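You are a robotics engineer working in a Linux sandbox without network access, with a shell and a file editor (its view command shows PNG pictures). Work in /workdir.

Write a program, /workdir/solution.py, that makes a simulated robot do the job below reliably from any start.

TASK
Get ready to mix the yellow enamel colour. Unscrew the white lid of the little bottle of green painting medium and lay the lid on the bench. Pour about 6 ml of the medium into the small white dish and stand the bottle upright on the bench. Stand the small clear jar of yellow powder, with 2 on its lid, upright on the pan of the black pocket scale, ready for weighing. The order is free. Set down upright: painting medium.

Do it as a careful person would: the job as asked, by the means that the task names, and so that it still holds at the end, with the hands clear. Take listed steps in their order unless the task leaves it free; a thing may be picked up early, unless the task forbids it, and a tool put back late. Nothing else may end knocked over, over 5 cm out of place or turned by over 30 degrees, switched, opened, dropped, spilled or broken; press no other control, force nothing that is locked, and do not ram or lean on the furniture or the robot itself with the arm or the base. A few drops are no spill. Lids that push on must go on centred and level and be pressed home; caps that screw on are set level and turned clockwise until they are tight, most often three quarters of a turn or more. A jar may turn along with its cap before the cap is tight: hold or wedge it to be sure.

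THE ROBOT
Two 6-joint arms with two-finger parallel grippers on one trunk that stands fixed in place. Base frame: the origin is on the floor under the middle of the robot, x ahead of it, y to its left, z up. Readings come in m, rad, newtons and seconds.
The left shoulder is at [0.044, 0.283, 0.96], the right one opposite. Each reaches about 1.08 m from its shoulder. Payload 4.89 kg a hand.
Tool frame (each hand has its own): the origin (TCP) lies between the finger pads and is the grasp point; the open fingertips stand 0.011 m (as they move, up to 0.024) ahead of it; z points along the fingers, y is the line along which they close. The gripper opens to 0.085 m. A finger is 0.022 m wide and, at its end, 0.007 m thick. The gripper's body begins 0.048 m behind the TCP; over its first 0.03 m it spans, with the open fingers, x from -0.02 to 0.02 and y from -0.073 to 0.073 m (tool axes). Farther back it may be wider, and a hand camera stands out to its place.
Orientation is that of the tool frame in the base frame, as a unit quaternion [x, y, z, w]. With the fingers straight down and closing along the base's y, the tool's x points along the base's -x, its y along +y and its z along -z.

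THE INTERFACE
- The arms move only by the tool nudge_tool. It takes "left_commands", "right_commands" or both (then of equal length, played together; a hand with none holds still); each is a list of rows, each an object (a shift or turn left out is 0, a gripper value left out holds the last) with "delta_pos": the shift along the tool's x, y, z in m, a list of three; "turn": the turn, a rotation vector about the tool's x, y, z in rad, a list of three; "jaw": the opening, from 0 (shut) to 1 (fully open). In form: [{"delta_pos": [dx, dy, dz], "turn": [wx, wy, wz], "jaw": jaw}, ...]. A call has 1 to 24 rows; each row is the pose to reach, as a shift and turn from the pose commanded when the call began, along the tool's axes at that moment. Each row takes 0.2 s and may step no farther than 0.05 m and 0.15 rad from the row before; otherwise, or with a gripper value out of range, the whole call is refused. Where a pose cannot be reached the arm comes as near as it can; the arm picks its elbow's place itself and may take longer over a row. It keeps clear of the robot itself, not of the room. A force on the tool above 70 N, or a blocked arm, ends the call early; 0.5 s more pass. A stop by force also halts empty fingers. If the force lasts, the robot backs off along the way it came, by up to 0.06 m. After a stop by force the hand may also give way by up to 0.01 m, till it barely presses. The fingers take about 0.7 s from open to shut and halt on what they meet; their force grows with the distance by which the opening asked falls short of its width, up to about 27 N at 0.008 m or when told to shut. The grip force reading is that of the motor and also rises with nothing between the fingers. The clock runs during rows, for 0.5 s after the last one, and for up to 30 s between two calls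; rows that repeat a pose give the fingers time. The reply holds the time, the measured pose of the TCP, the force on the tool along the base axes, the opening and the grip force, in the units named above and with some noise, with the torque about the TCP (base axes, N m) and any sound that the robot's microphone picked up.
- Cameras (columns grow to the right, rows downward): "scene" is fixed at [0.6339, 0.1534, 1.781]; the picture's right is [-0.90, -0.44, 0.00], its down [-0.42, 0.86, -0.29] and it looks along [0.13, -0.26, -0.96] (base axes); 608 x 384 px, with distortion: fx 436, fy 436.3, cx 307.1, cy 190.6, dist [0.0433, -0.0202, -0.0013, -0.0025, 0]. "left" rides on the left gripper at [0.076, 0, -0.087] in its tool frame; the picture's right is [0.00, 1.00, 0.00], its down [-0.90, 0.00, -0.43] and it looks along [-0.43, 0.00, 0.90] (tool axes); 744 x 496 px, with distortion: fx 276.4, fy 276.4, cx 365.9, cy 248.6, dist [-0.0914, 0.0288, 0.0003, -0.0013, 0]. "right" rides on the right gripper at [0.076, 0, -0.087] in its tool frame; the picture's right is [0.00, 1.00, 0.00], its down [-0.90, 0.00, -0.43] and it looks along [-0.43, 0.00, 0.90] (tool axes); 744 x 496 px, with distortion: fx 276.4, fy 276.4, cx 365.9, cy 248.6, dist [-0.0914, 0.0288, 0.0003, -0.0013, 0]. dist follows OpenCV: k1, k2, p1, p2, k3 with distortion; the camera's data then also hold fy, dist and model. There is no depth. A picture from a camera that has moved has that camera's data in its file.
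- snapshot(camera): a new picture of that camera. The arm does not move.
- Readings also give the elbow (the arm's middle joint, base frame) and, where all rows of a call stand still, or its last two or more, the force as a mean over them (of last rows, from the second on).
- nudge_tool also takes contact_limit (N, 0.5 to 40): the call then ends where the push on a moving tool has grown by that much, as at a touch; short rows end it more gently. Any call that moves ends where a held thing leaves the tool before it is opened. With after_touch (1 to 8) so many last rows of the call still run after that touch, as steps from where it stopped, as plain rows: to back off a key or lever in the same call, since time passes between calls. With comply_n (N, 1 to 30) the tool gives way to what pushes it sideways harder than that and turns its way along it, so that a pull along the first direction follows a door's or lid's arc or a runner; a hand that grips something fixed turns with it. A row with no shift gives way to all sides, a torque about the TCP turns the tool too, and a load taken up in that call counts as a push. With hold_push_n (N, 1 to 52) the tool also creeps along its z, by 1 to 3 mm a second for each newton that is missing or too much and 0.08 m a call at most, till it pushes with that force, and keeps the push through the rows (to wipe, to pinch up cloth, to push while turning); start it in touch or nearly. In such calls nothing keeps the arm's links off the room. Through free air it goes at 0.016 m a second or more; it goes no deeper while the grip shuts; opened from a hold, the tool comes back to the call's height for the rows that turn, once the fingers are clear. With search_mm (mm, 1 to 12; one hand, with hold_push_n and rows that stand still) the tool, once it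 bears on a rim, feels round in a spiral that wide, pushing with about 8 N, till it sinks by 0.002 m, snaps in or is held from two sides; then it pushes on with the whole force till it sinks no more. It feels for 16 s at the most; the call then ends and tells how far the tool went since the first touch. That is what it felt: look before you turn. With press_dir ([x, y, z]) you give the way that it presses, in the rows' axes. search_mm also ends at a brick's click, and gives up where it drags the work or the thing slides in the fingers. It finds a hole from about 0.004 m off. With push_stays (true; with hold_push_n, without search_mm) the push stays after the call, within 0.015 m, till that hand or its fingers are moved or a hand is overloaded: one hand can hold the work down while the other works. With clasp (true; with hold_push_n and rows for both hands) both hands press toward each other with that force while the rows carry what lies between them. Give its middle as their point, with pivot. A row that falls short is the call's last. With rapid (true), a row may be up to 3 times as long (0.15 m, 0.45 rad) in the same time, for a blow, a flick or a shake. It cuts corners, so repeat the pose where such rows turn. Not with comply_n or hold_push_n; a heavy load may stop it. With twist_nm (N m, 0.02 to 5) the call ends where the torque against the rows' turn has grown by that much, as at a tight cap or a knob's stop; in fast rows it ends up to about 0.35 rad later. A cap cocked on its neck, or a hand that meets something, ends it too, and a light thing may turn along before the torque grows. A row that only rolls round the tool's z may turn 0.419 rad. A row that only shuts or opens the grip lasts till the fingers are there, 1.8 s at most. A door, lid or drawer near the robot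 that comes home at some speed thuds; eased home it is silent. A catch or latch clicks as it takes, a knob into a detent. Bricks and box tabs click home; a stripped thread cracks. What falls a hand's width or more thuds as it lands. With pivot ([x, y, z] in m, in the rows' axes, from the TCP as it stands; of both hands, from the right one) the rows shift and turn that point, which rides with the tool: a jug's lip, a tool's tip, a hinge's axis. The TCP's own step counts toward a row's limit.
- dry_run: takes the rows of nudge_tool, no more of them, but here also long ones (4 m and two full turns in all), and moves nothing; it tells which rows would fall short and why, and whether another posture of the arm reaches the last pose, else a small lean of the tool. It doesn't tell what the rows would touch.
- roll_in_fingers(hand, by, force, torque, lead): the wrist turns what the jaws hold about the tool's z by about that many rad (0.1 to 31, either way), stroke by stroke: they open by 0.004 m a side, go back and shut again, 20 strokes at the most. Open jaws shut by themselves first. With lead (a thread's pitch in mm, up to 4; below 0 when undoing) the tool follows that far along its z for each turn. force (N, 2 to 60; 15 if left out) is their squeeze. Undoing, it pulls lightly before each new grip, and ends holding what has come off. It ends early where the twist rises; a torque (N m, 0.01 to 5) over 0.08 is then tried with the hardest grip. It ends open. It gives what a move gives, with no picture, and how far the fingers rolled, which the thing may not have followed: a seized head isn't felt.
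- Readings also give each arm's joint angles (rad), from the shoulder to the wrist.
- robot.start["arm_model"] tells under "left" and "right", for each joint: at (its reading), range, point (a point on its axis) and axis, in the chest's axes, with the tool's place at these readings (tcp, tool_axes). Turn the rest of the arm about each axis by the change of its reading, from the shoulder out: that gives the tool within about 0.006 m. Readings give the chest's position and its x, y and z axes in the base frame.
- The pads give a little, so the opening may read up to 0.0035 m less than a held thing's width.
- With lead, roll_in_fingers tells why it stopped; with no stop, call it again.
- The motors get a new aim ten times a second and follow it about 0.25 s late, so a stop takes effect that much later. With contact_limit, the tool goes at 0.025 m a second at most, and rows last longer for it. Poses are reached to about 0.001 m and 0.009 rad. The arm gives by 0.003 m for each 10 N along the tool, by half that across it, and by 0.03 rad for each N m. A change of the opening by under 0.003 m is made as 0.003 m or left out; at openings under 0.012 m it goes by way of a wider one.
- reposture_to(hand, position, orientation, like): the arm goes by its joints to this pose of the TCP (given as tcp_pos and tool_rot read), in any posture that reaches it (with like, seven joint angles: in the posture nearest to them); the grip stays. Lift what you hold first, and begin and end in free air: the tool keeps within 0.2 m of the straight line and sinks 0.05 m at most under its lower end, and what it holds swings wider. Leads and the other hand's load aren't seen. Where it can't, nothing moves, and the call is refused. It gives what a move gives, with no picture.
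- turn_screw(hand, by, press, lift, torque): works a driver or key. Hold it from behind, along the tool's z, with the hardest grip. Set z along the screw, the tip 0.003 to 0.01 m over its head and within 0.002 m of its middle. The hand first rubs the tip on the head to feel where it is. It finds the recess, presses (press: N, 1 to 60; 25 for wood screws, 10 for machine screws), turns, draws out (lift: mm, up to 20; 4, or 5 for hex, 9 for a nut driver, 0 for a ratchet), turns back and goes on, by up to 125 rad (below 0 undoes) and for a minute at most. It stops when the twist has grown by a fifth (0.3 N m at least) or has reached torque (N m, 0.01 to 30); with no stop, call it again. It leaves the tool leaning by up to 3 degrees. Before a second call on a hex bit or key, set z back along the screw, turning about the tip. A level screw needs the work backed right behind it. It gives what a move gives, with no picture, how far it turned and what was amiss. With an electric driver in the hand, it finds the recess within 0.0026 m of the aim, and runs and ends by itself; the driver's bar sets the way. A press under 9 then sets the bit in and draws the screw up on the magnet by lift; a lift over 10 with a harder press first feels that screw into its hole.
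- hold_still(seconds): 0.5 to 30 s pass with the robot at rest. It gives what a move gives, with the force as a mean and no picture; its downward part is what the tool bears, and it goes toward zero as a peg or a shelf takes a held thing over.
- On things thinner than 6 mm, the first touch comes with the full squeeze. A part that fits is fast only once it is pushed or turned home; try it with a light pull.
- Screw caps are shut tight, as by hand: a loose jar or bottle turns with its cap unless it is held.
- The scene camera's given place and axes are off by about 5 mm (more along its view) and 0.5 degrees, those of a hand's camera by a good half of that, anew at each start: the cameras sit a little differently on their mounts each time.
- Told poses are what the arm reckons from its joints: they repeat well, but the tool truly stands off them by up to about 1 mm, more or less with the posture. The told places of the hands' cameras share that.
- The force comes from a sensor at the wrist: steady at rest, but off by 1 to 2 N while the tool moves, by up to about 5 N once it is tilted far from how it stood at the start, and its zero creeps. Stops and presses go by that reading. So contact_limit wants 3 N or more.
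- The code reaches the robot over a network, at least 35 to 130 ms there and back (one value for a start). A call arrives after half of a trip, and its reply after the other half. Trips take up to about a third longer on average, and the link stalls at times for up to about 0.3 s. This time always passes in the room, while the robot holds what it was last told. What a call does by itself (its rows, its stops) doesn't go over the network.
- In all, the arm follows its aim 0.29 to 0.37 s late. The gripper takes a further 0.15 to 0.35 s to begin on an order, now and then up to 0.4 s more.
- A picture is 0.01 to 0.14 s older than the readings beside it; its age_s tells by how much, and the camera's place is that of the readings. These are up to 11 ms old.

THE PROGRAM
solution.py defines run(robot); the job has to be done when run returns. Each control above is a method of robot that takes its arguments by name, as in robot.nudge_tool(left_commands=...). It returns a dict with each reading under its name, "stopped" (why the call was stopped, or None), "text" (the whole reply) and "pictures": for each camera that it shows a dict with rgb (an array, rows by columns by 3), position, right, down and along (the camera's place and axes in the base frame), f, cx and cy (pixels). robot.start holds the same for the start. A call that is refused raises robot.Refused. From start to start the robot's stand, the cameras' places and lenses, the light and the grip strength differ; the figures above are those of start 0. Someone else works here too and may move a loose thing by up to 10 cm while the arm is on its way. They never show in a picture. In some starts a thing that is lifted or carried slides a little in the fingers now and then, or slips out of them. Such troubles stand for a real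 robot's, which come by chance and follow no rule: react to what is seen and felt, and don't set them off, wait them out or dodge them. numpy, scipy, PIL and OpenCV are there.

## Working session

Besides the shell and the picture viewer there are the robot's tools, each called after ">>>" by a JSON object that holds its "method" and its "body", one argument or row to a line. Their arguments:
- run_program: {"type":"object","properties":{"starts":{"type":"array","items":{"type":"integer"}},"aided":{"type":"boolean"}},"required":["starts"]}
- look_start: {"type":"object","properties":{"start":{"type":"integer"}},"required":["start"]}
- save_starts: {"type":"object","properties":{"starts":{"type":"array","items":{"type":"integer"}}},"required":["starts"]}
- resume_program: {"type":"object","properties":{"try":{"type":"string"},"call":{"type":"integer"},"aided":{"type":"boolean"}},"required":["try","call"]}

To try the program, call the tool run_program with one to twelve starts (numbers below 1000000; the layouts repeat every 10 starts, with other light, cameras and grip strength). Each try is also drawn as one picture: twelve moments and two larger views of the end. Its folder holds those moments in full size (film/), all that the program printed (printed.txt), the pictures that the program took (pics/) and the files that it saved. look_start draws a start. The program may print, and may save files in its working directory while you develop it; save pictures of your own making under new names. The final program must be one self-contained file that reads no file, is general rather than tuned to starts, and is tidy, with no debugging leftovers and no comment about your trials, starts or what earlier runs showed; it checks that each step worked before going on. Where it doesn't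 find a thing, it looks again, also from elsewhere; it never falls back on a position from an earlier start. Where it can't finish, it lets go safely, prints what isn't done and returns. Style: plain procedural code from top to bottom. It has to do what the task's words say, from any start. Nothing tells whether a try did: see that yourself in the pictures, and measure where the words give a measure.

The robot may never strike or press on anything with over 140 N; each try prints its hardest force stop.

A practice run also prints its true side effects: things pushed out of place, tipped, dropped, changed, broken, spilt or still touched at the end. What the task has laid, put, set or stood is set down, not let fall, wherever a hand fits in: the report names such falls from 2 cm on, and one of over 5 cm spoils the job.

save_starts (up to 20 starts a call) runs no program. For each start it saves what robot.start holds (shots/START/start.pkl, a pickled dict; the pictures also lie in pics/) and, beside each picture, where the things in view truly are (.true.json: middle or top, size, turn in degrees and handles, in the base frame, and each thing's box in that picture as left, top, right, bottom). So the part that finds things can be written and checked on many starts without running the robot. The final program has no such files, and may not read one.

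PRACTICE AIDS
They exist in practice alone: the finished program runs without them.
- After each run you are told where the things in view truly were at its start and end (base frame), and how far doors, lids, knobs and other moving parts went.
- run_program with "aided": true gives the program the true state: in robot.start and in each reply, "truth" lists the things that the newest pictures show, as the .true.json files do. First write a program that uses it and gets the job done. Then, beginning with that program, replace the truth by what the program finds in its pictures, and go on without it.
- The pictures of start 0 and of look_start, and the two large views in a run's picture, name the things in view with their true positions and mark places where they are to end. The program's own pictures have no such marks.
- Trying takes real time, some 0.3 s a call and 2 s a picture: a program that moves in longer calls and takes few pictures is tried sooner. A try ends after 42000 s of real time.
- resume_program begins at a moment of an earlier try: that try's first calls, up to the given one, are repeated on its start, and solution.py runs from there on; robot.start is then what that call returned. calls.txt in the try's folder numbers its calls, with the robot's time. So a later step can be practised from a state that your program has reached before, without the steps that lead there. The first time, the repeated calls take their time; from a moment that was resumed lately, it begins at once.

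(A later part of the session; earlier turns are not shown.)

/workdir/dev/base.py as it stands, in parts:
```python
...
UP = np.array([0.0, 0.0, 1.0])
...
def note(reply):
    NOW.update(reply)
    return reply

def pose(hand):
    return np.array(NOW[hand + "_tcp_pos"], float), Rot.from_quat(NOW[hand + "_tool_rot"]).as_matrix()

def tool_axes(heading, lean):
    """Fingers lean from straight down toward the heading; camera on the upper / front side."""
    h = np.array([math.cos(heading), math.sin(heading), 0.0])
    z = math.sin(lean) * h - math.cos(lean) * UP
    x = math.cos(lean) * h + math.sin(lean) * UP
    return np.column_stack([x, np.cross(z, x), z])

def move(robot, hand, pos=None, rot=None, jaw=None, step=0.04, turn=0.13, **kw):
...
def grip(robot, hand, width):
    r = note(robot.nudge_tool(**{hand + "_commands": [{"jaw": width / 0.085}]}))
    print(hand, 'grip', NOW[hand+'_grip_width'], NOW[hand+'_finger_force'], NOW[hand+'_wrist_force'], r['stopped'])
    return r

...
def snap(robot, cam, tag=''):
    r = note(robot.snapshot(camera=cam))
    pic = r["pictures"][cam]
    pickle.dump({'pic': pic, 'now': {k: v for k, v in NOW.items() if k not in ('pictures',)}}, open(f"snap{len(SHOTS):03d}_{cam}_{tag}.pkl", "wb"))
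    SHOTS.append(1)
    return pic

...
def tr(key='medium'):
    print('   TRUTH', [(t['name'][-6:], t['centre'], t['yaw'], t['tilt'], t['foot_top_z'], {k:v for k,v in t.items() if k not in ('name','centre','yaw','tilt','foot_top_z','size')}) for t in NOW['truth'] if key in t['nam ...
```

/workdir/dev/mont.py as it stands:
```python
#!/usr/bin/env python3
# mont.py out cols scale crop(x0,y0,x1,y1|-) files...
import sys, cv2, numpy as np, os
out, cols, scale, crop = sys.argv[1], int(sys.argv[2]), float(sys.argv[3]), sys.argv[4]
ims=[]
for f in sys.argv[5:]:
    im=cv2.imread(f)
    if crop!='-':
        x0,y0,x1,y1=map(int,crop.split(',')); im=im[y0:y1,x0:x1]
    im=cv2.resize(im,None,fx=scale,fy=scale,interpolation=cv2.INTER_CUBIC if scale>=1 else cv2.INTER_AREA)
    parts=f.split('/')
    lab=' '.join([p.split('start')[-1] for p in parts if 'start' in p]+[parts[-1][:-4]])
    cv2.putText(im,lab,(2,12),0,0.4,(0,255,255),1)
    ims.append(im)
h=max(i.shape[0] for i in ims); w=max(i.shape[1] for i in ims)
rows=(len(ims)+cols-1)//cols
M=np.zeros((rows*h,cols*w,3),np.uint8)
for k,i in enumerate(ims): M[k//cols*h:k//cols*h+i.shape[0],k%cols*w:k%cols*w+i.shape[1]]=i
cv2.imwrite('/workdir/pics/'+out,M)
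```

>>> {"method": "resume_program", "body": {
  "try": "004_start1",
  "call": 43,
  "aided": true
}}

```text
start 1: the program ran to its end; ended at 127 s after 57 calls; force stops 0; side effects: medium is still touched; medium/cap is still touched; picture: runs/005_start1/film.png
truly, at the start (base frame, m): painting medium bottle middle [0.65, 0.03, 0.825], turned -90.0 degrees; white mixing dish middle [0.75, -0.11, 0.81], turned -90.0 degrees; work bench top [0.83, 0.2, 0.8], turned -90.0 degrees; yellow powder jar middle [0.731, 0.167, 0.809], turned -90.0 degrees; scale pan top [0.635, -0.33, 0.819], turned -90.0 degrees; sky blue paint pot lid middle [0.615, -0.172, 0.827], turned -90.0 degrees; scale tare key middle [0.701, -0.298, 0.815], slid to -0.0 (shut 0.0, open 0.002); pocket scale middle [0.655, -0.33, 0.809], turned -90.0 degrees; scale power key middle [0.701, -0.362, 0.815], slid to -0.0 (shut 0.0, open 0.002); sky blue paint pot middle [0.615, -0.172, 0.815], turned -90.0 degrees; leaf green paint pot lid middle [0.615, -0.116, 0.827], turned -90.0 degrees; blue mixing dish middle [0.725, -0.175, 0.81], turned -90.0 degrees; timer start key middle [0.658, -0.446, 0.819], slid to -0.0 (shut 0.0, open 0.002); leaf green paint pot middle [0.615, -0.116, 0.815], turned -90.0 degrees; jar lid middle [0.731, 0.167, 0.815], turned -90.0 degrees; powder spoon middle [0.6, 0.101, 0.803], turned -86.0 degrees
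truly, at the end (base frame, m): painting medium bottle middle [0.65, 0.03, 0.825], turned -90.0 degrees; white mixing dish middle [0.75, -0.11, 0.81], turned -90.0 degrees; work bench top [0.83, 0.2, 0.8], turned -90.0 degrees; scale pan top [0.635, -0.33, 0.819], turned -90.0 degrees; painting medium bottle lid middle [0.65, 0.031, 0.882], turned -49.0 degrees; jar lid middle [0.728, 0.016, 0.815], turned -90.0 degrees; pink powder jar middle [0.728, 0.016, 0.809], turned -90.0 degrees; jar lid middle [0.741, 0.052, 0.815], turned -90.0 degrees; maroon powder jar middle [0.741, 0.052, 0.809], turned -90.0 degrees; jar lid middle [0.731, 0.09, 0.815], turned -90.0 degrees; red powder jar middle [0.731, 0.09, 0.809], turned -90.0 degrees; powder spoon middle [0.6, 0.101, 0.803], turned -86.0 degrees; red paint pot lid middle [0.615, -0.06, 0.827], turned -90.0 degrees; red paint pot middle [0.615, -0.06, 0.815], turned -90.0 degrees; mixing spatula middle [0.568, 0.097, 0.804], turned -92.0 degrees; jar lid middle [0.769, 0.084, 0.815], turned -90.0 degrees
truly, parts that move: scale tare key slides from 0 (shut) to 2 (open) mm: -0 at the start, -0 to -0 on the way, -0 at the end; scale power key slides from 0 (shut) to 2 (open) mm: -0 at the start, -0 to -0 on the way, -0 at the end; timer start key slides from 0 (shut) to 2 (open) mm: -0 at the start, -0 to -0 on the way, -0 at the end
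.0405, 0.8245]
   TRUTH [('bottle', [0.65, 0.03, 0.825], -90.0, 0, [0.8, 0.85], {}), ('le lid', [0.65, 0.03, 0.848], 173.0, 0, [0.843, 0.854], {})]
right grip 0.0405 0.1 [0.2, -0.2, -0.1] None
right at [0.6497 0.03   0.8675] err [-0.0003  0.      0.0012] 0.0037 [0.469, 0.712, 0.0, 1.316, 2.028, 1.569, -0.476] [0.2, -0.1, -0.1] 0.0405
right grip 0.0315 34.2 [0.9, -0.2, -0.3] None
right at [0.6501 0.0297 0.8679] err [ 0.0001 -0.0003  0.0013] 0.003 [0.469, 0.712, 0.0, 1.314, 2.026, 1.569, -1.278] [0.0, 0.0, 2.3] 0.0315
   F [0.01, -0.08, 2.28] [2.02, 1.31, 1.8]
   F [0.49, 0.04, -3.01] [1.77, 1.15, 3.36] [0.6501, 0.0297, 0.8681] [0.6524, 0.0405, 0.8245]
   TRUTH [('bottle', [0.65, 0.03, 0.825], -90.0, 0, [0.8, 0.85], {}), ('le lid', [0.65, 0.03, 0.849], -141.0, 0, [0.843, 0.854], {})]
right grip 0.0405 0.0 [0.1, 0.1, -0.1] None
right at [0.6498 0.0297 0.8666] err [-0.0002 -0.0003 -0.    ] 0.0047 [0.471, 0.714, 0.0, 1.312, 2.023, 1.574, -0.471] [0.1, -0.4, 0.0] 0.0405
right grip 0.0315 35.2 [1.0, -0.7, 0.2] None
right at [0.6503 0.0296 0.8668] err [ 0.0003 -0.0004 -0.0002] 0.0033 [0.469, 0.714, 0.0, 1.312, 2.025, 1.573, -1.272] [0.0, -0.4, -0.2] 0.0315
   F [0.2, -0.17, -0.14] [2.16, 1.49, 2.08]
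   F [0.32, -0.16, -3.09] [2.1, 1.38, 2.37] [0.6503, 0.0296, 0.8669] [0.6524, 0.0406, 0.8242]
   TRUTH [('bottle', [0.65, 0.03, 0.825], -90.0, 0, [0.8, 0.85], {}), ('le lid', [0.65, 0.03, 0.849], -95.0, 0, [0.843, 0.854], {})]
right grip 0.0405 0.1 [0.5, -0.1, -0.3] None
right at [0.6497 0.03   0.8671] err [-0.0003  0.      0.0001] 0.0037 [0.469, 0.712, 0.0, 1.314, 2.028, 1.569, -0.476] [-0.4, 0.0, 0.3] 0.0405
right grip 0.0312 35.4 [0.3, -0.5, -0.1] None
right at [0.6502 0.03   0.8672] err [ 0.0002  0.     -0.0002] 0.0023 [0.469, 0.714, 0.0, 1.312, 2.025, 1.569, -1.276] [-0.3, 0.0, 1.1] 0.0312
   F [-0.15, -0.19, 1.75] [2.04, 1.42, 2.06]
   F [-0.28, -0.03, -0.07] [2.12, 1.28, 2.18] [0.6502, 0.03, 0.8688] [0.6524, 0.0406, 0.8242]
   TRUTH [('bottle', [0.65, 0.03, 0.825], -90.0, 0, [0.8, 0.85], {}), ('le lid', [0.65, 0.031, 0.85], -49.0, 0, [0.845, 0.856], {})]
right at [0.6503 0.0301 0.8772] err [ 0.0003  0.0001 -0.0002] 0.0 [0.469, 0.703, 0.0, 1.302, 2.004, 1.569, -1.274] [0.3, -0.3, -0.6] 0.0312
right at [0.6497 0.0302 0.9001] err [-0.0003  0.0002  0.0001] 0.0 [0.469, 0.681, 0.0, 1.278, 1.957, 1.569, -1.274] [-0.1, -0.1, -0.6] 0.0312
   TRUTH [('bottle', [0.65, 0.03, 0.825], -90.0, 0, [0.8, 0.85], {}), ('le lid', [0.65, 0.031, 0.882], -49.0, 0, [0.876, 0.887], {})]
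```

```bash
cd /workdir; head -14 runs/005_start1/printed.txt | grep F; tail -2 runs/005_start1/calls.txt; cd dev; cat > e5.py <<'EOF'
CAM_AT = np.array([0.076, 0, -0.087])
def look_pose(target, heading, dip, dist, flip=False):
    """camera looks along heading, dip below horizontal"""
    R = tool_axes(heading, math.pi/2 - dip + 0.446)
    along = R @ np.array([-0.431, 0, 0.902])
    return np.asarray(target) - dist * along - R @ CAM_AT, R
def run(robot):
    note(robot.start)
    B = np.array([0.65,0.03,0.8]); D = np.array([0.75,-0.11,0.8])
    hd = math.radians(-103)
    L = np.array([0.59,-0.005,0.8]); L = np.array([0.675,-0.24,0.8])
    move(robot, 'right', L + [0, 0, 0.1], tool_axes(-math.pi/2, 0))
    move(robot, 'right', L + [0, 0, 0.032], None)
    move(robot, 'right', L + [0, 0, 0.018], None, step=0.001, contact_limit=3)
    grip(robot, 'right', 0.045)
    move(robot, 'right', L + [0, 0, 0.1], None)
    snap(robot, 'right'); tr()
    snap(robot, 'left')
    p, R = pose('left')
    foot = R.T @ (B - p); R0 = R
    move(robot, 'left', p + [0,0,0.08], None)
    snap(robot, 'left')
    P, Q = look_pose(B + [0,0,0.11], math.radians(77), math.radians(15), 0.2)
    print(P)
    move(robot, 'right', [0.6,-0.2,1.0], tool_axes(math.pi,0))
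    move(robot, 'right', [0.6,-0.2,1.0], tool_axes(math.radians(90),math.radians(60)), jaw=1)
    move(robot, 'right', B + [0,-0.07,0.1], tool_axes(math.radians(90),math.radians(60)))
    snap(robot, 'right')
    move(robot, 'left', p + [0,0,0.14], None)
    snap(robot, 'right')
    move(robot, 'left', p + [0,0,0.17], None)
    snap(robot, 'right')
    move(robot, 'right', D + [-0.04,-0.1,0.1], tool_axes(math.radians(90),math.radians(45)))
    snap(robot, 'right')
    h = np.array([math.cos(hd), math.sin(hd), 0]); ax = np.cross(UP, h)
    lip = R0.T @ (B + 0.05*UP + 0.014*h - p)
    for deg in (0, 20, 30, 35, 40, 45, 50, 55, 60, 65, 70):
        th = math.radians(deg)
        R = Rot.from_rotvec(ax*th).as_matrix() @ R0
        at = D - 0.008*h + UP*(0.028 + 0.05*math.cos(th))
        move(robot, 'left', at - R @ lip, R, turn=0.04, step=0.02, contact_limit=8)
        snap(robot, 'right', f'a{deg}')
        note(robot.hold_still(seconds=3))
        snap(robot, 'right', f'b{deg}')
        snap(robot, 'left', f'b{deg}'); tr(); tr('white')
EOF
cat base.py e5.py > ../solution.py
```

```text
   F 0 [-0.01, -0.18, 0.03] [2.74, 1.93, 1.64]
   F -0.2 [-0.14, 0.09, -0.37] [2.75, 1.92, 1.64]
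   F -0.35 [-0.04, 0.07, -0.01] [2.76, 1.84, 1.64]
   F -0.5 [0.34, 0.51, -0.09] [2.76, 1.7, 1.64]
   F 0 [-0.13, 0.08, -0.11] [2.74, 1.56, 1.64]
   F 0.35 [0.46, -0.02, -0.04] [2.76, 1.45, 1.6]
   F 0.5 [0.1, -0.13, 0.03] [2.76, 1.4, 1.67]
99 126.7 s snapshot
100 126.8 s snapshot
```

>>> {"method": "resume_program", "body": {
  "try": "005_start1",
  "call": 100,
  "aided": true
}}

```text
start 1: the program ran to its end; ended at 214 s after 74 calls; force stops 0; side effects: medium tipped; spilled 3 ml or g; medium is still touched; something was spilt; picture: runs/006_start1/film.png
truly, at the start (base frame, m): painting medium bottle middle [0.65, 0.03, 0.825], turned -90.0 degrees; white mixing dish middle [0.75, -0.11, 0.81], turned -90.0 degrees; work bench top [0.83, 0.2, 0.8], turned -90.0 degrees; yellow powder jar middle [0.731, 0.167, 0.809], turned -90.0 degrees; scale pan top [0.635, -0.33, 0.819], turned -90.0 degrees; sky blue paint pot lid middle [0.615, -0.172, 0.827], turned -90.0 degrees; scale tare key middle [0.701, -0.298, 0.815], slid to -0.0 (shut 0.0, open 0.002); pocket scale middle [0.655, -0.33, 0.809], turned -90.0 degrees; scale power key middle [0.701, -0.362, 0.815], slid to -0.0 (shut 0.0, open 0.002); sky blue paint pot middle [0.615, -0.172, 0.815], turned -90.0 degrees; leaf green paint pot lid middle [0.615, -0.116, 0.827], turned -90.0 degrees; blue mixing dish middle [0.725, -0.175, 0.81], turned -90.0 degrees; timer start key middle [0.658, -0.446, 0.819], slid to -0.0 (shut 0.0, open 0.002); leaf green paint pot middle [0.615, -0.116, 0.815], turned -90.0 degrees; jar lid middle [0.731, 0.167, 0.815], turned -90.0 degrees; powder spoon middle [0.6, 0.101, 0.803], turned -86.0 degrees
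truly, at the end (base frame, m): painting medium bottle middle [0.758, -0.075, 0.85], turned -69.0 degrees; work bench top [0.83, 0.2, 0.8], turned -90.0 degrees; jar lid middle [0.809, -0.019, 0.815], turned -90.0 degrees; grey powder jar middle [0.809, -0.019, 0.809], turned -90.0 degrees; jar lid middle [0.777, 0.009, 0.815], turned -90.0 degrees; tan powder jar middle [0.777, 0.009, 0.809], turned -90.0 degrees; blue mixing dish middle [0.725, -0.175, 0.81], turned -90.0 degrees; jar lid middle [0.728, 0.016, 0.815], turned -90.0 degrees; painting medium bottle lid middle [0.675, -0.239, 0.805], turned -59.0 degrees; pink powder jar middle [0.728, 0.016, 0.809], turned -90.0 degrees; jar lid middle [0.814, 0.021, 0.815], turned -90.0 degrees; black powder jar middle [0.814, 0.021, 0.809], turned -90.0 degrees; sky blue paint pot lid middle [0.615, -0.172, 0.827], turned -90.0 degrees; jar lid middle [0.78, 0.047, 0.815], turned -90.0 degrees; jar lid middle [0.741, 0.052, 0.815], turned -90.0 degrees; sky blue powder jar middle [0.78, 0.047, 0.809], turned -90.0 degrees
truly, parts that move: scale tare key slides from 0 (shut) to 2 (open) mm: -0 at the start, -0 to -0 on the way, -0 at the end; scale power key slides from 0 (shut) to 2 (open) mm: -0 at the start, -0 to -0 on the way, -0 at the end; timer start key slides from 0 (shut) to 2 (open) mm: -0 at the start, -0 to -0 on the way, -0 at the end
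, -90.0, 0, [0.8, 0.82], {})]
left at [ 0.76   -0.0671  0.862 ] err [ 0.0001  0.0005 -0.0005] 0.0082 [0.309, 0.934, 0.0, 1.012, 1.986, 1.063, 1.667] [1.2, 0.9, -1.6] 0.0273
   TRUTH [('bottle', [0.758, -0.076, 0.856], -87.0, 40, [0.826, 0.886], {}), ('le lid', [0.675, -0.239, 0.805], -59.0, 0, [0.8, 0.811], {})]
   TRUTH [('g dish', [0.75, -0.11, 0.81], -90.0, 0, [0.8, 0.82], {})]
left at [ 0.7592 -0.0672  0.8633] err [-0.0007  0.0002  0.0007] 0.007 [0.335, 0.934, 0.0, 0.981, 1.96, 1.164, 1.693] [1.3, 0.7, -1.4] 0.0273
   TRUTH [('bottle', [0.757, -0.075, 0.856], -85.0, 46, [0.827, 0.885], {}), ('le lid', [0.675, -0.239, 0.805], -59.0, 0, [0.8, 0.811], {})]
   TRUTH [('g dish', [0.75, -0.11, 0.81], -90.0, 0, [0.8, 0.82], {})]
left at [ 0.7601 -0.0679  0.8618] err [ 0.0002 -0.0005 -0.0007] 0.0038 [0.358, 0.944, 0.0, 0.946, 1.934, 1.244, 1.712] [0.5, 0.8, -1.0] 0.0273
   TRUTH [('bottle', [0.758, -0.075, 0.854], -84.0, 50, [0.825, 0.883], {}), ('le lid', [0.675, -0.239, 0.805], -59.0, 0, [0.8, 0.811], {})]
   TRUTH [('g dish', [0.75, -0.11, 0.81], -90.0, 0, [0.8, 0.82], {})]
left at [ 0.7596 -0.0677  0.8628] err [-0.0002  0.0001  0.0006] 0.0021 [0.382, 0.955, 0.0, 0.902, 1.89, 1.333, 1.735] [0.5, -0.1, -1.3] 0.0273
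   TRUTH [('bottle', [0.758, -0.074, 0.855], -82.0, 55, [0.827, 0.882], {}), ('le lid', [0.675, -0.239, 0.805], -59.0, 0, [0.8, 0.811], {})]
   TRUTH [('g dish', [0.75, -0.11, 0.81], -90.0, 0, [0.8, 0.82], {})]
left at [ 0.76   -0.0683  0.8611] err [ 0.0003  0.0001 -0.0005] 0.0069 [0.41, 0.97, 0.0, 0.866, 1.868, 1.424, 1.759] [0.0, 1.4, -1.1] 0.0273
   TRUTH [('bottle', [0.758, -0.074, 0.852], -78.0, 60, [0.825, 0.879], {}), ('le lid', [0.675, -0.239, 0.805], -59.0, 0, [0.8, 0.811], {})]
   TRUTH [('g dish', [0.75, -0.11, 0.81], -90.0, 0, [0.8, 0.82], {})]
left at [ 0.7596 -0.0691  0.8603] err [ 0.0001  0.0001 -0.0004] 0.0079 [0.431, 0.995, 0.0, 0.812, 1.815, 1.499, 1.78] [1.0, 0.3, -1.1] 0.0273
   TRUTH [('bottle', [0.758, -0.074, 0.851], -75.0, 65, [0.825, 0.876], {}), ('le lid', [0.675, -0.239, 0.805], -59.0, 0, [0.8, 0.811], {})]
   TRUTH [('g dish', [0.75, -0.11, 0.81], -90.0, 0, [0.8, 0.82], {})]
left at [ 0.7589 -0.0705  0.8598] err [-0.0003 -0.0002  0.0002] 0.0041 [0.461, 1.019, 0.0, 0.756, 1.77, 1.597, 1.81] [0.2, 0.7, -0.9] 0.0273
   TRUTH [('bottle', [0.758, -0.075, 0.85], -69.0, 70, [0.826, 0.874], {}), ('le lid', [0.675, -0.239, 0.805], -59.0, 0, [0.8, 0.811], {})]
   TRUTH [('g dish', [0.75, -0.11, 0.81], -90.0, 0, [0.8, 0.82], {})]
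```

```bash
cd /workdir; P=runs/006_start1/pics; grep -n STOP runs/006_start1/printed.txt; ls $P/*.png | xargs -n1 basename | tr '\n' ' '; dev/mont.py m.png 5 1.2 230,60,510,340 $(ls $P/*right.png | grep -v 000_ | sed -n '2,4p;10,26p')
```

```text
3:STOP stopped in row 12 (right hand): the force on the tool changed by as much as was asked; the commanded pose now lies on the row's line, as far along as the tool got
123_right.png 130_right.png 131_left.png 133_left.png 138_right.png 140_right.png 142_right.png 144_right.png 147_right.png 149_right.png 150_left.png 152_right.png 155_right.png 156_left.png 158_right.png 160_right.png 161_left.png 163_right.png 166_right.png 167_left.png 169_right.png 171_right.png 172_left.png 174_right.png 177_right.png 178_left.png 180_right.png 182_right.png 183_left.png 185_right.png 188_right.png 189_left.png 191_right.png 193_right.png 194_left.png 196_right.png 198_right.png 199_left.png 202_right.png 204_right.png 205_left.png 
```

View /workdir/pics/m.png

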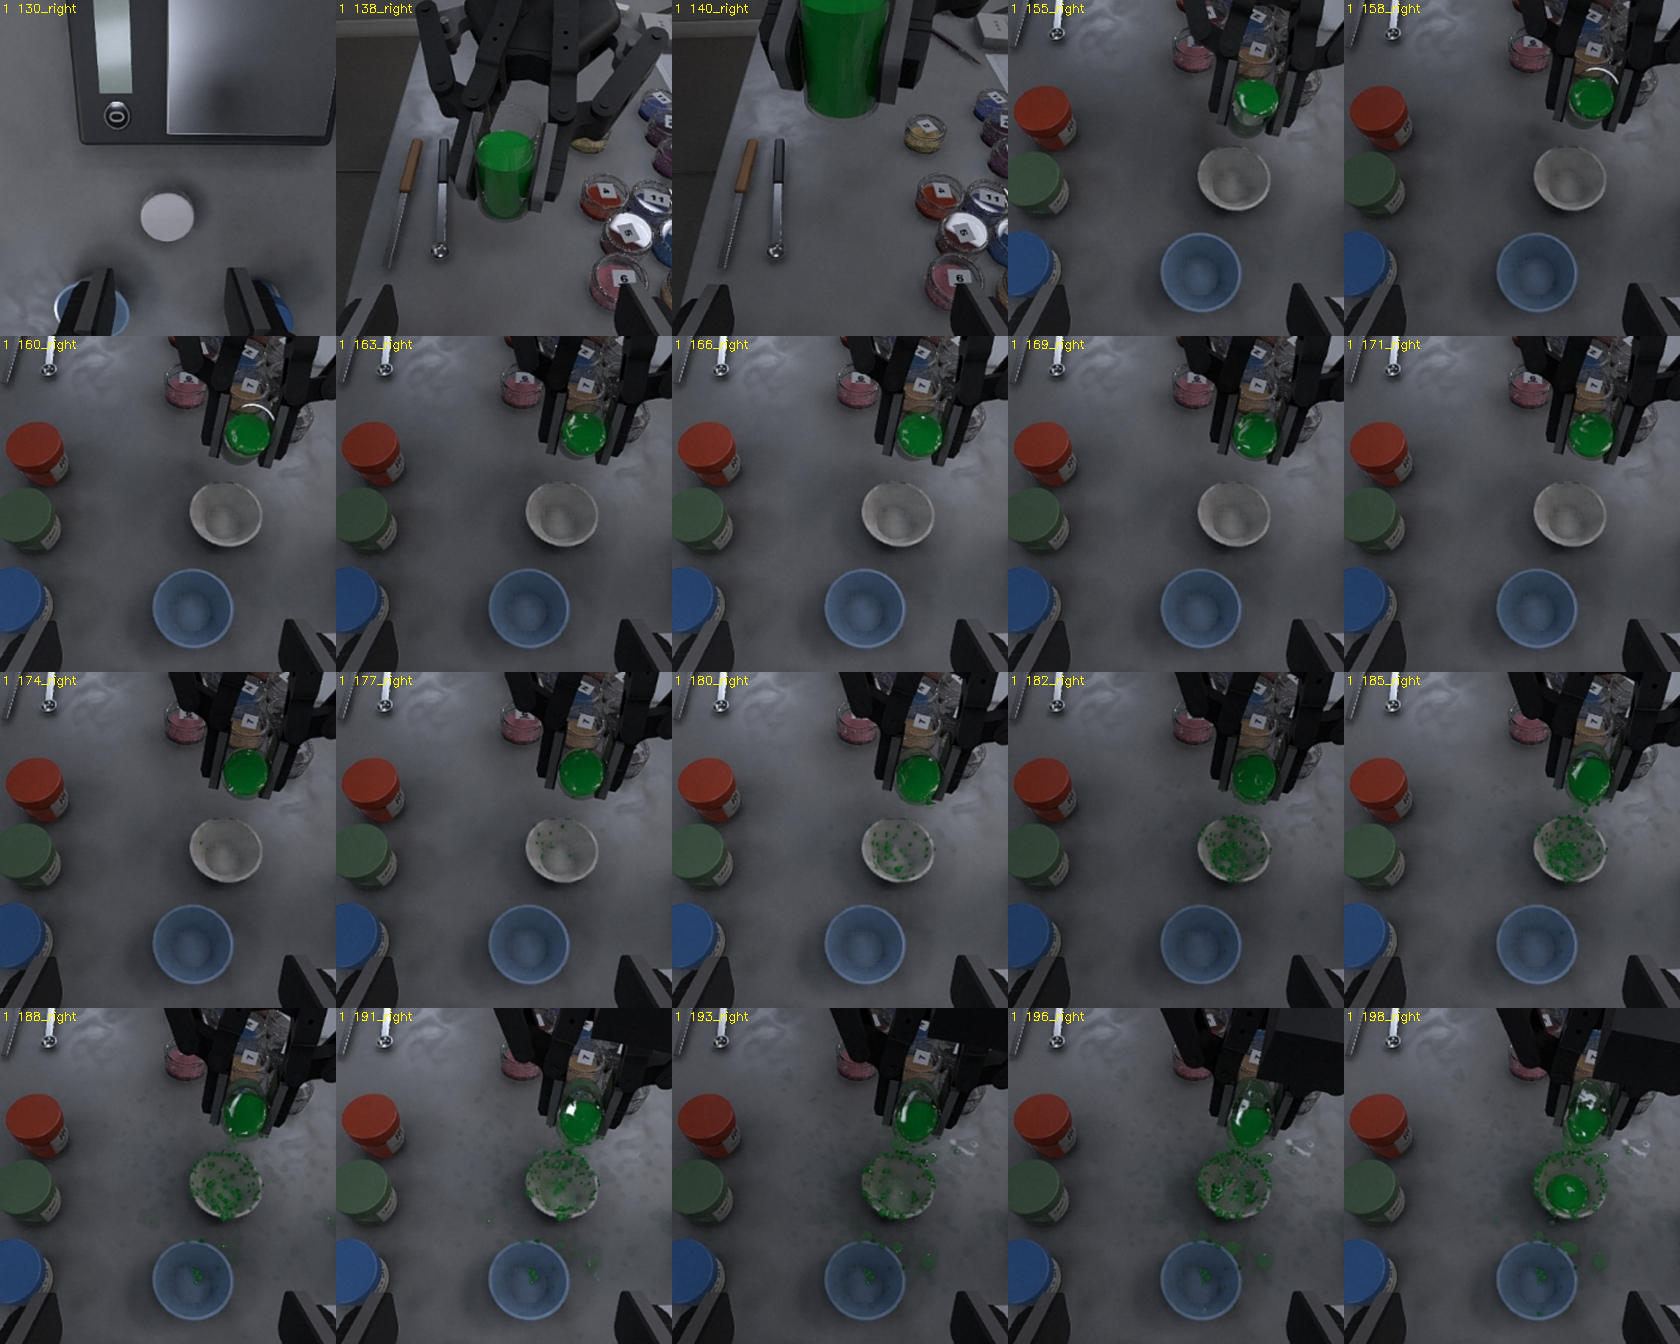

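```bash
cd /workdir; P=runs/006_start1/pics; dev/mont.py m.png 4 2.6 345,110,495,280 $P/{177,180,182,188,193,198,202,204}_right.png; dev/mont.py m2.png 3 2.2 260,130,480,380 $P/{133,172,183,194,199,205}_left.png
```

```text
(no output)
```

View /workdir/pics/m.png

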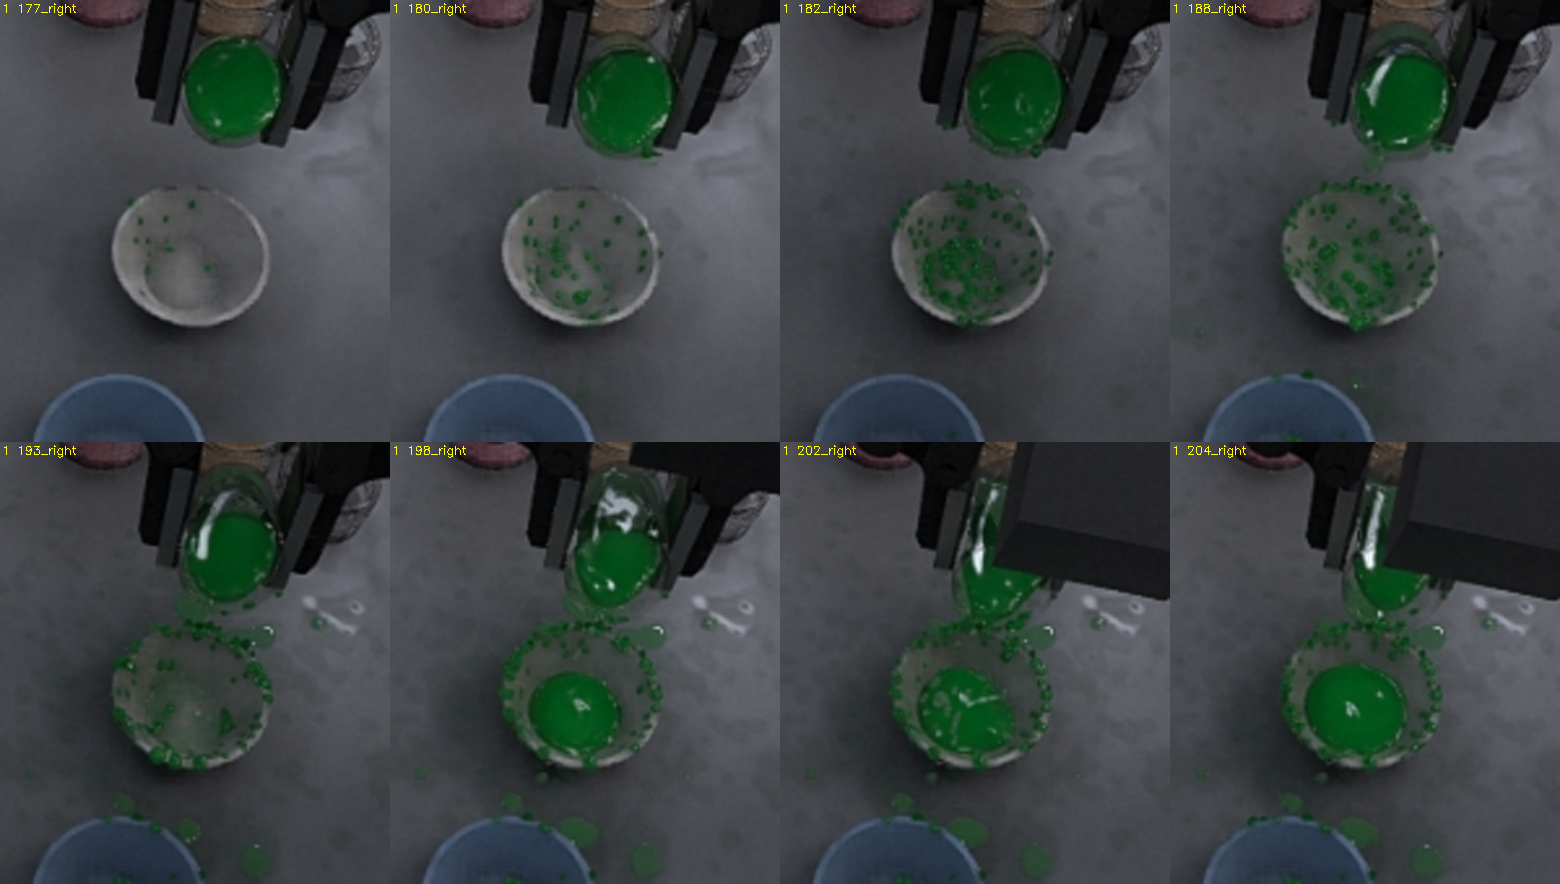

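View /workdir/pics/m2.png

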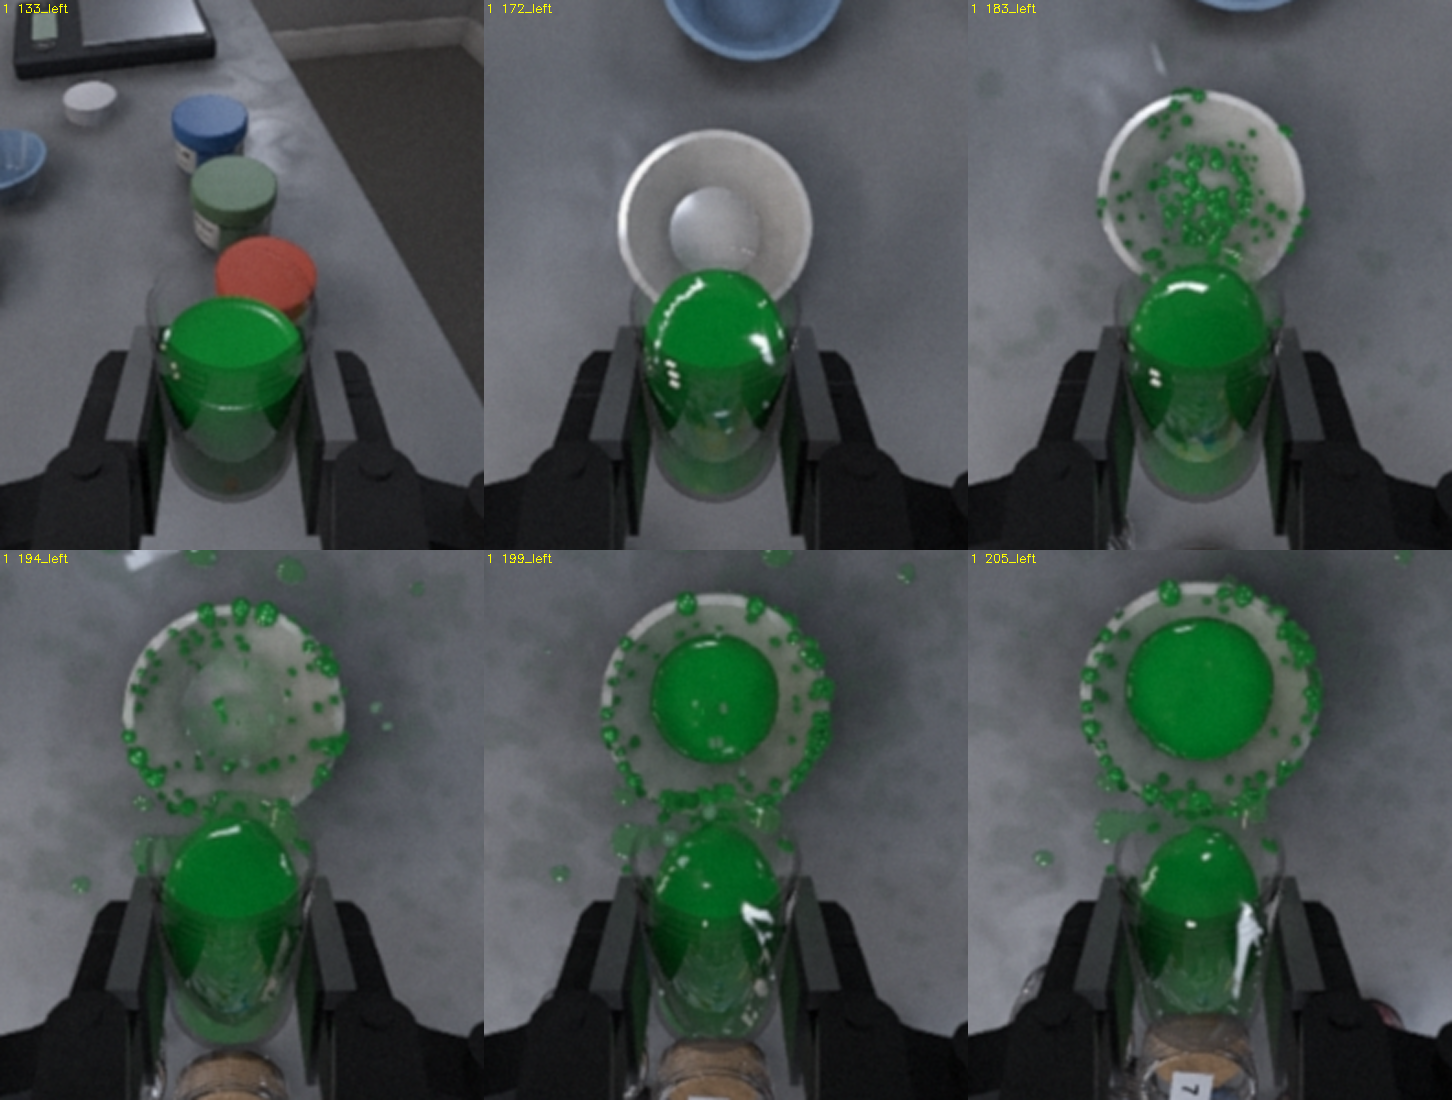

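```bash
cd /workdir; P=runs/006_start1/pics; dev/mont.py m.png 3 3 290,0,450,250 $P/{138,140,142}_right.png; sed -n 100,125p runs/006_start1/calls.txt | tr '\n' ';'
```

```text
100 126.8 s snapshot;101 128.9 s nudge_tool;102 130.0 s nudge_tool;103 133.1 s nudge_tool;104 134.4 s nudge_tool;105 135.4 s nudge_tool;106 135.5 s snapshot;107 135.6 s snapshot;108 136.7 s nudge_tool;109 136.7 s snapshot;110 140.0 s nudge_tool;111 143.7 s nudge_tool;112 145.4 s nudge_tool;113 145.4 s snapshot;114 146.6 s nudge_tool;115 146.6 s snapshot;116 147.5 s nudge_tool;117 147.6 s snapshot;118 149.3 s nudge_tool;119 149.3 s snapshot;120 158.5 s nudge_tool;121 158.5 s snapshot;122 162.1 s hold_still;123 162.1 s snapshot;124 162.2 s snapshot;125 164.7 s nudge_tool;
```

View /workdir/pics/m.png

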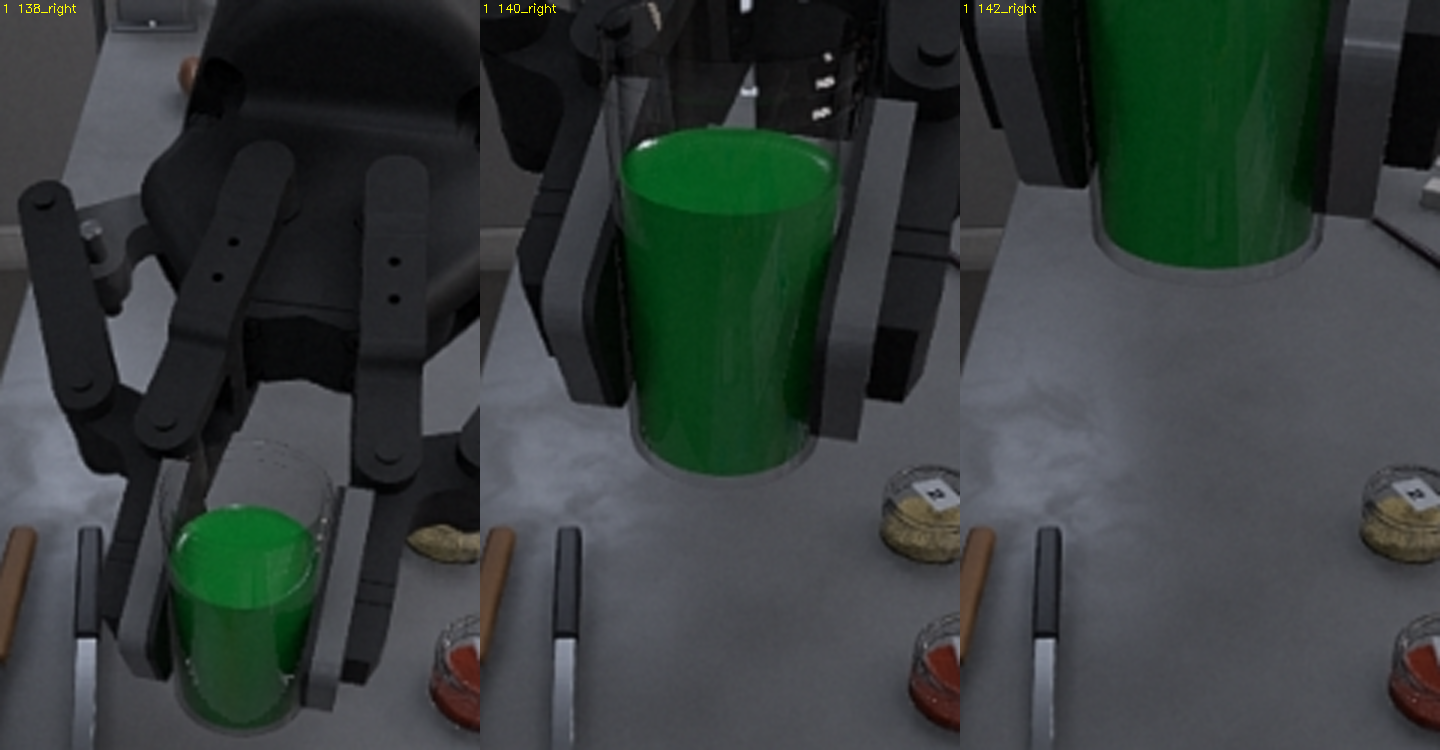

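```bash
cd /workdir/dev; cat >> base.py <<'EOF'
def project(pic, pts):
    d = np.asarray(pts, float) - pic["position"]
    z = np.maximum(d @ pic["along"], 1e-6)
    x, y = d @ pic["right"] / z, d @ pic["down"] / z
    k1, k2, p1, p2, k3 = pic.get("dist", np.zeros(5))
    r2 = x * x + y * y
    g = 1 + r2 * (k1 + r2 * (k2 + r2 * k3))
    u = x * g + 2 * p1 * x * y + p2 * (r2 + 2 * x * x)
    v = y * g + p1 * (r2 + 2 * y * y) + 2 * p2 * x * y
    return np.stack([pic["cx"] + pic["f"] * u, pic["cy"] + pic.get("fy", pic["f"]) * v], -1)
def rays(pic, px):
    K = np.array([[pic["f"], 0, pic["cx"]], [0, pic.get("fy", pic["f"]), pic["cy"]], [0, 0, 1]])
    n = cv2.undistortPointsIter(np.asarray(px, float).reshape(-1, 1, 2), K, np.asarray(pic.get("dist", np.zeros(5)), float), None, None, (3, 30, 1e-6))[:, 0]
    return n[:, :1] * pic["right"] + n[:, 1:] * pic["down"] + pic["along"]
def follow(robot, hand, poses, **kw):
    p, R = pose(hand)
    rows = [{"delta_pos": (R.T @ (q - p)).tolist(), "turn": Rot.from_matrix(R.T @ S).as_rotvec().tolist()} for q, S in poses]
    r = note(robot.nudge_tool(**{hand + "_commands": rows}, **kw))
    if r['stopped']: print('STOP', r['stopped'])
    return r
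EOF
cat > e6.py <<'EOF'
def run(robot):
    note(robot.start)
    B = np.array([0.65,0.03,0.8]); D = np.array([0.75,-0.11,0.8])
    hd = math.radians(-103)
    R0 = tool_axes(hd, math.radians(69))
    p = B + [0, 0, 0.020] - 0.011 * R0[:, 2]
    h = np.array([math.cos(hd), math.sin(hd), 0]); ax = np.cross(UP, h)
    lip = R0.T @ (B + 0.05*UP + 0.014*h - p)
    def at(deg, lift=0):
        th = math.radians(deg)
        R = Rot.from_rotvec(ax*th).as_matrix() @ R0
        along = min(0.05, (0.025 + S) / max(math.sin(th), 1e-3))
        z = max(0.02 + along*math.cos(th) + GAP, 0.05*math.cos(th) + 0.004)
        return D + S*h + UP*(z+lift) - R @ lip, R
    def level(tag):
        move(robot, 'left', p + (D - B) + [-0.02, 0.04, 0.11], R0, step=0.01)
        note(robot.hold_still(seconds=1.5))
        snap(robot, 'right', tag); snap(robot, 'left', tag)
    move(robot, 'right', D + [-0.05,-0.09,0.07], tool_axes(math.radians(80),math.radians(55)))
    level('before')
    move(robot, 'left', *at(0, 0.02), step=0.01)
    follow(robot, 'left', [at(a, 0.02*(1-a/A0)) for a in np.linspace(0, A0, 17)[1:]])
    snap(robot, 'right'); snap(robot, 'left')
    a = A0
    for b, n in PLAN:
        follow(robot, 'left', [at(x) for x in np.linspace(a, b, n+1)[1:]]); a = b
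        snap(robot, 'right', f'p{b}'); snap(robot, 'left', f'p{b}'); tr(); tr('white')
    follow(robot, 'left', [at(x) for x in np.linspace(a, 35, 9)[1:]])
    note(robot.hold_still(seconds=1.5))
    snap(robot, 'right', 'back'); snap(robot, 'left', 'back')
    follow(robot, 'left', [at(a, 0.02*(1-a/35)) for a in np.linspace(35, 0, 10)[1:]])
    level('after')
EOF
(cat base.py e6.py; echo "S=-0.002; GAP=0.003; A0=35; PLAN=[(66,15),(66,5)]") > ../solution.py
```

```text
(no output)
```

>>> {"method": "resume_program", "body": {
  "try": "006_start1",
  "call": 118,
  "aided": true
}}

```text
start 1: the program ran to its end; ended at 180 s after 24 calls; force stops 0; side effects: medium is still touched; picture: runs/007_start1/film.png
truly, at the start (base frame, m): painting medium bottle middle [0.65, 0.03, 0.825], turned -90.0 degrees; white mixing dish middle [0.75, -0.11, 0.81], turned -90.0 degrees; work bench top [0.83, 0.2, 0.8], turned -90.0 degrees; yellow powder jar middle [0.731, 0.167, 0.809], turned -90.0 degrees; scale pan top [0.635, -0.33, 0.819], turned -90.0 degrees; sky blue paint pot lid middle [0.615, -0.172, 0.827], turned -90.0 degrees; scale tare key middle [0.701, -0.298, 0.815], slid to -0.0 (shut 0.0, open 0.002); pocket scale middle [0.655, -0.33, 0.809], turned -90.0 degrees; scale power key middle [0.701, -0.362, 0.815], slid to -0.0 (shut 0.0, open 0.002); sky blue paint pot middle [0.615, -0.172, 0.815], turned -90.0 degrees; leaf green paint pot lid middle [0.615, -0.116, 0.827], turned -90.0 degrees; blue mixing dish middle [0.725, -0.175, 0.81], turned -90.0 degrees; timer start key middle [0.658, -0.446, 0.819], slid to -0.0 (shut 0.0, open 0.002); leaf green paint pot middle [0.615, -0.116, 0.815], turned -90.0 degrees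; jar lid middle [0.731, 0.167, 0.815], turned -90.0 degrees; powder spoon middle [0.6, 0.101, 0.803], turned -86.0 degrees
truly, at the end (base frame, m): painting medium bottle middle [0.73, -0.071, 0.934], turned -90.0 degrees; white mixing dish middle [0.75, -0.11, 0.81], turned -90.0 degrees; yellow powder jar middle [0.731, 0.167, 0.809], turned -90.0 degrees; scale pan top [0.635, -0.33, 0.819], turned -90.0 degrees; blue mixing dish middle [0.725, -0.175, 0.81], turned -90.0 degrees; painting medium bottle lid middle [0.675, -0.239, 0.805], turned -59.0 degrees; sky blue paint pot lid middle [0.615, -0.172, 0.827], turned -90.0 degrees; sky blue paint pot middle [0.615, -0.172, 0.815], turned -90.0 degrees; scale tare key middle [0.701, -0.298, 0.815], slid to -0.0 (shut 0.0, open 0.002); leaf green paint pot lid middle [0.615, -0.116, 0.827], turned -90.0 degrees; leaf green paint pot middle [0.615, -0.116, 0.815], turned -90.0 degrees; jar lid middle [0.728, 0.016, 0.815], turned -90.0 degrees; jar lid middle [0.777, 0.009, 0.815], turned -90.0 degrees; jar lid middle [0.809, -0.019, 0.815], turned -90.0 degrees; pink powder jar middle [0.728, 0.016, 0.809], turned -90.0 degrees; pocket scale middle [0.655, -0.33, 0.809], turned -90.0 degrees
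truly, parts that move: scale tare key slides from 0 (shut) to 2 (open) mm: -0 at the start, -0 to -0 on the way, -0 at the end; scale power key slides from 0 (shut) to 2 (open) mm: -0 at the start, -0 to -0 on the way, -0 at the end; timer start key slides from 0 (shut) to 2 (open) mm: -0 at the start, -0 to -0 on the way, -0 at the end
right at [ 0.7007 -0.1993  0.8699] err [ 0.0007  0.0007 -0.0001] 0.0064 [-0.18, 0.6, 0.0, 1.843, 2.435, 0.616, 1.564] [1.5, 0.4, -0.8] 0.0852
left at [ 0.7323 -0.0602  0.9342] err [-0.     -0.0002  0.0003] 0.0026 [0.169, 0.86, 0.0, 1.251, 1.958, 0.37, 1.408] [1.4, 1.6, -1.5] 0.0273
left at [ 0.7564 -0.0842  0.8668] err [ 0.0005  0.0002 -0.0001] 0.0052 [0.195, 1.025, 0.0, 1.145, 2.1, 0.367, 1.496] [2.4, 1.7, -1.8] 0.0273
   TRUTH [('bottle', [0.757, -0.08, 0.835], -74.0, 66, [0.809, 0.86], {}), ('le lid', [0.675, -0.239, 0.805], -59.0, 0, [0.8, 0.811], {})]
   TRUTH [('g dish', [0.75, -0.11, 0.81], -90.0, 0, [0.8, 0.82], {})]
   TRUTH [('bottle', [0.757, -0.08, 0.836], -74.0, 66, [0.81, 0.861], {}), ('le lid', [0.675, -0.239, 0.805], -59.0, 0, [0.8, 0.811], {})]
   TRUTH [('g dish', [0.75, -0.11, 0.81], -90.0, 0, [0.8, 0.82], {})]
left at [ 0.7319 -0.0608  0.9334] err [-0.0004 -0.0008 -0.0005] 0.0058 [0.171, 0.86, 0.0, 1.248, 1.951, 0.375, 1.407] [2.9, 0.5, -2.5] 0.0273
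```

```bash
cd /workdir; P=runs/007_start1/pics; dev/mont.py m.png 6 1.6 300,0,470,260 $(ls $P/*right.png | tail -6); dev/mont.py m2.png 6 1.6 285,110,455,370 $(ls $P/*left.png|tail -6); dev/mont.py m.png 1 1 - pics/m.png pics/m2.png
```

```text
(no output)
```

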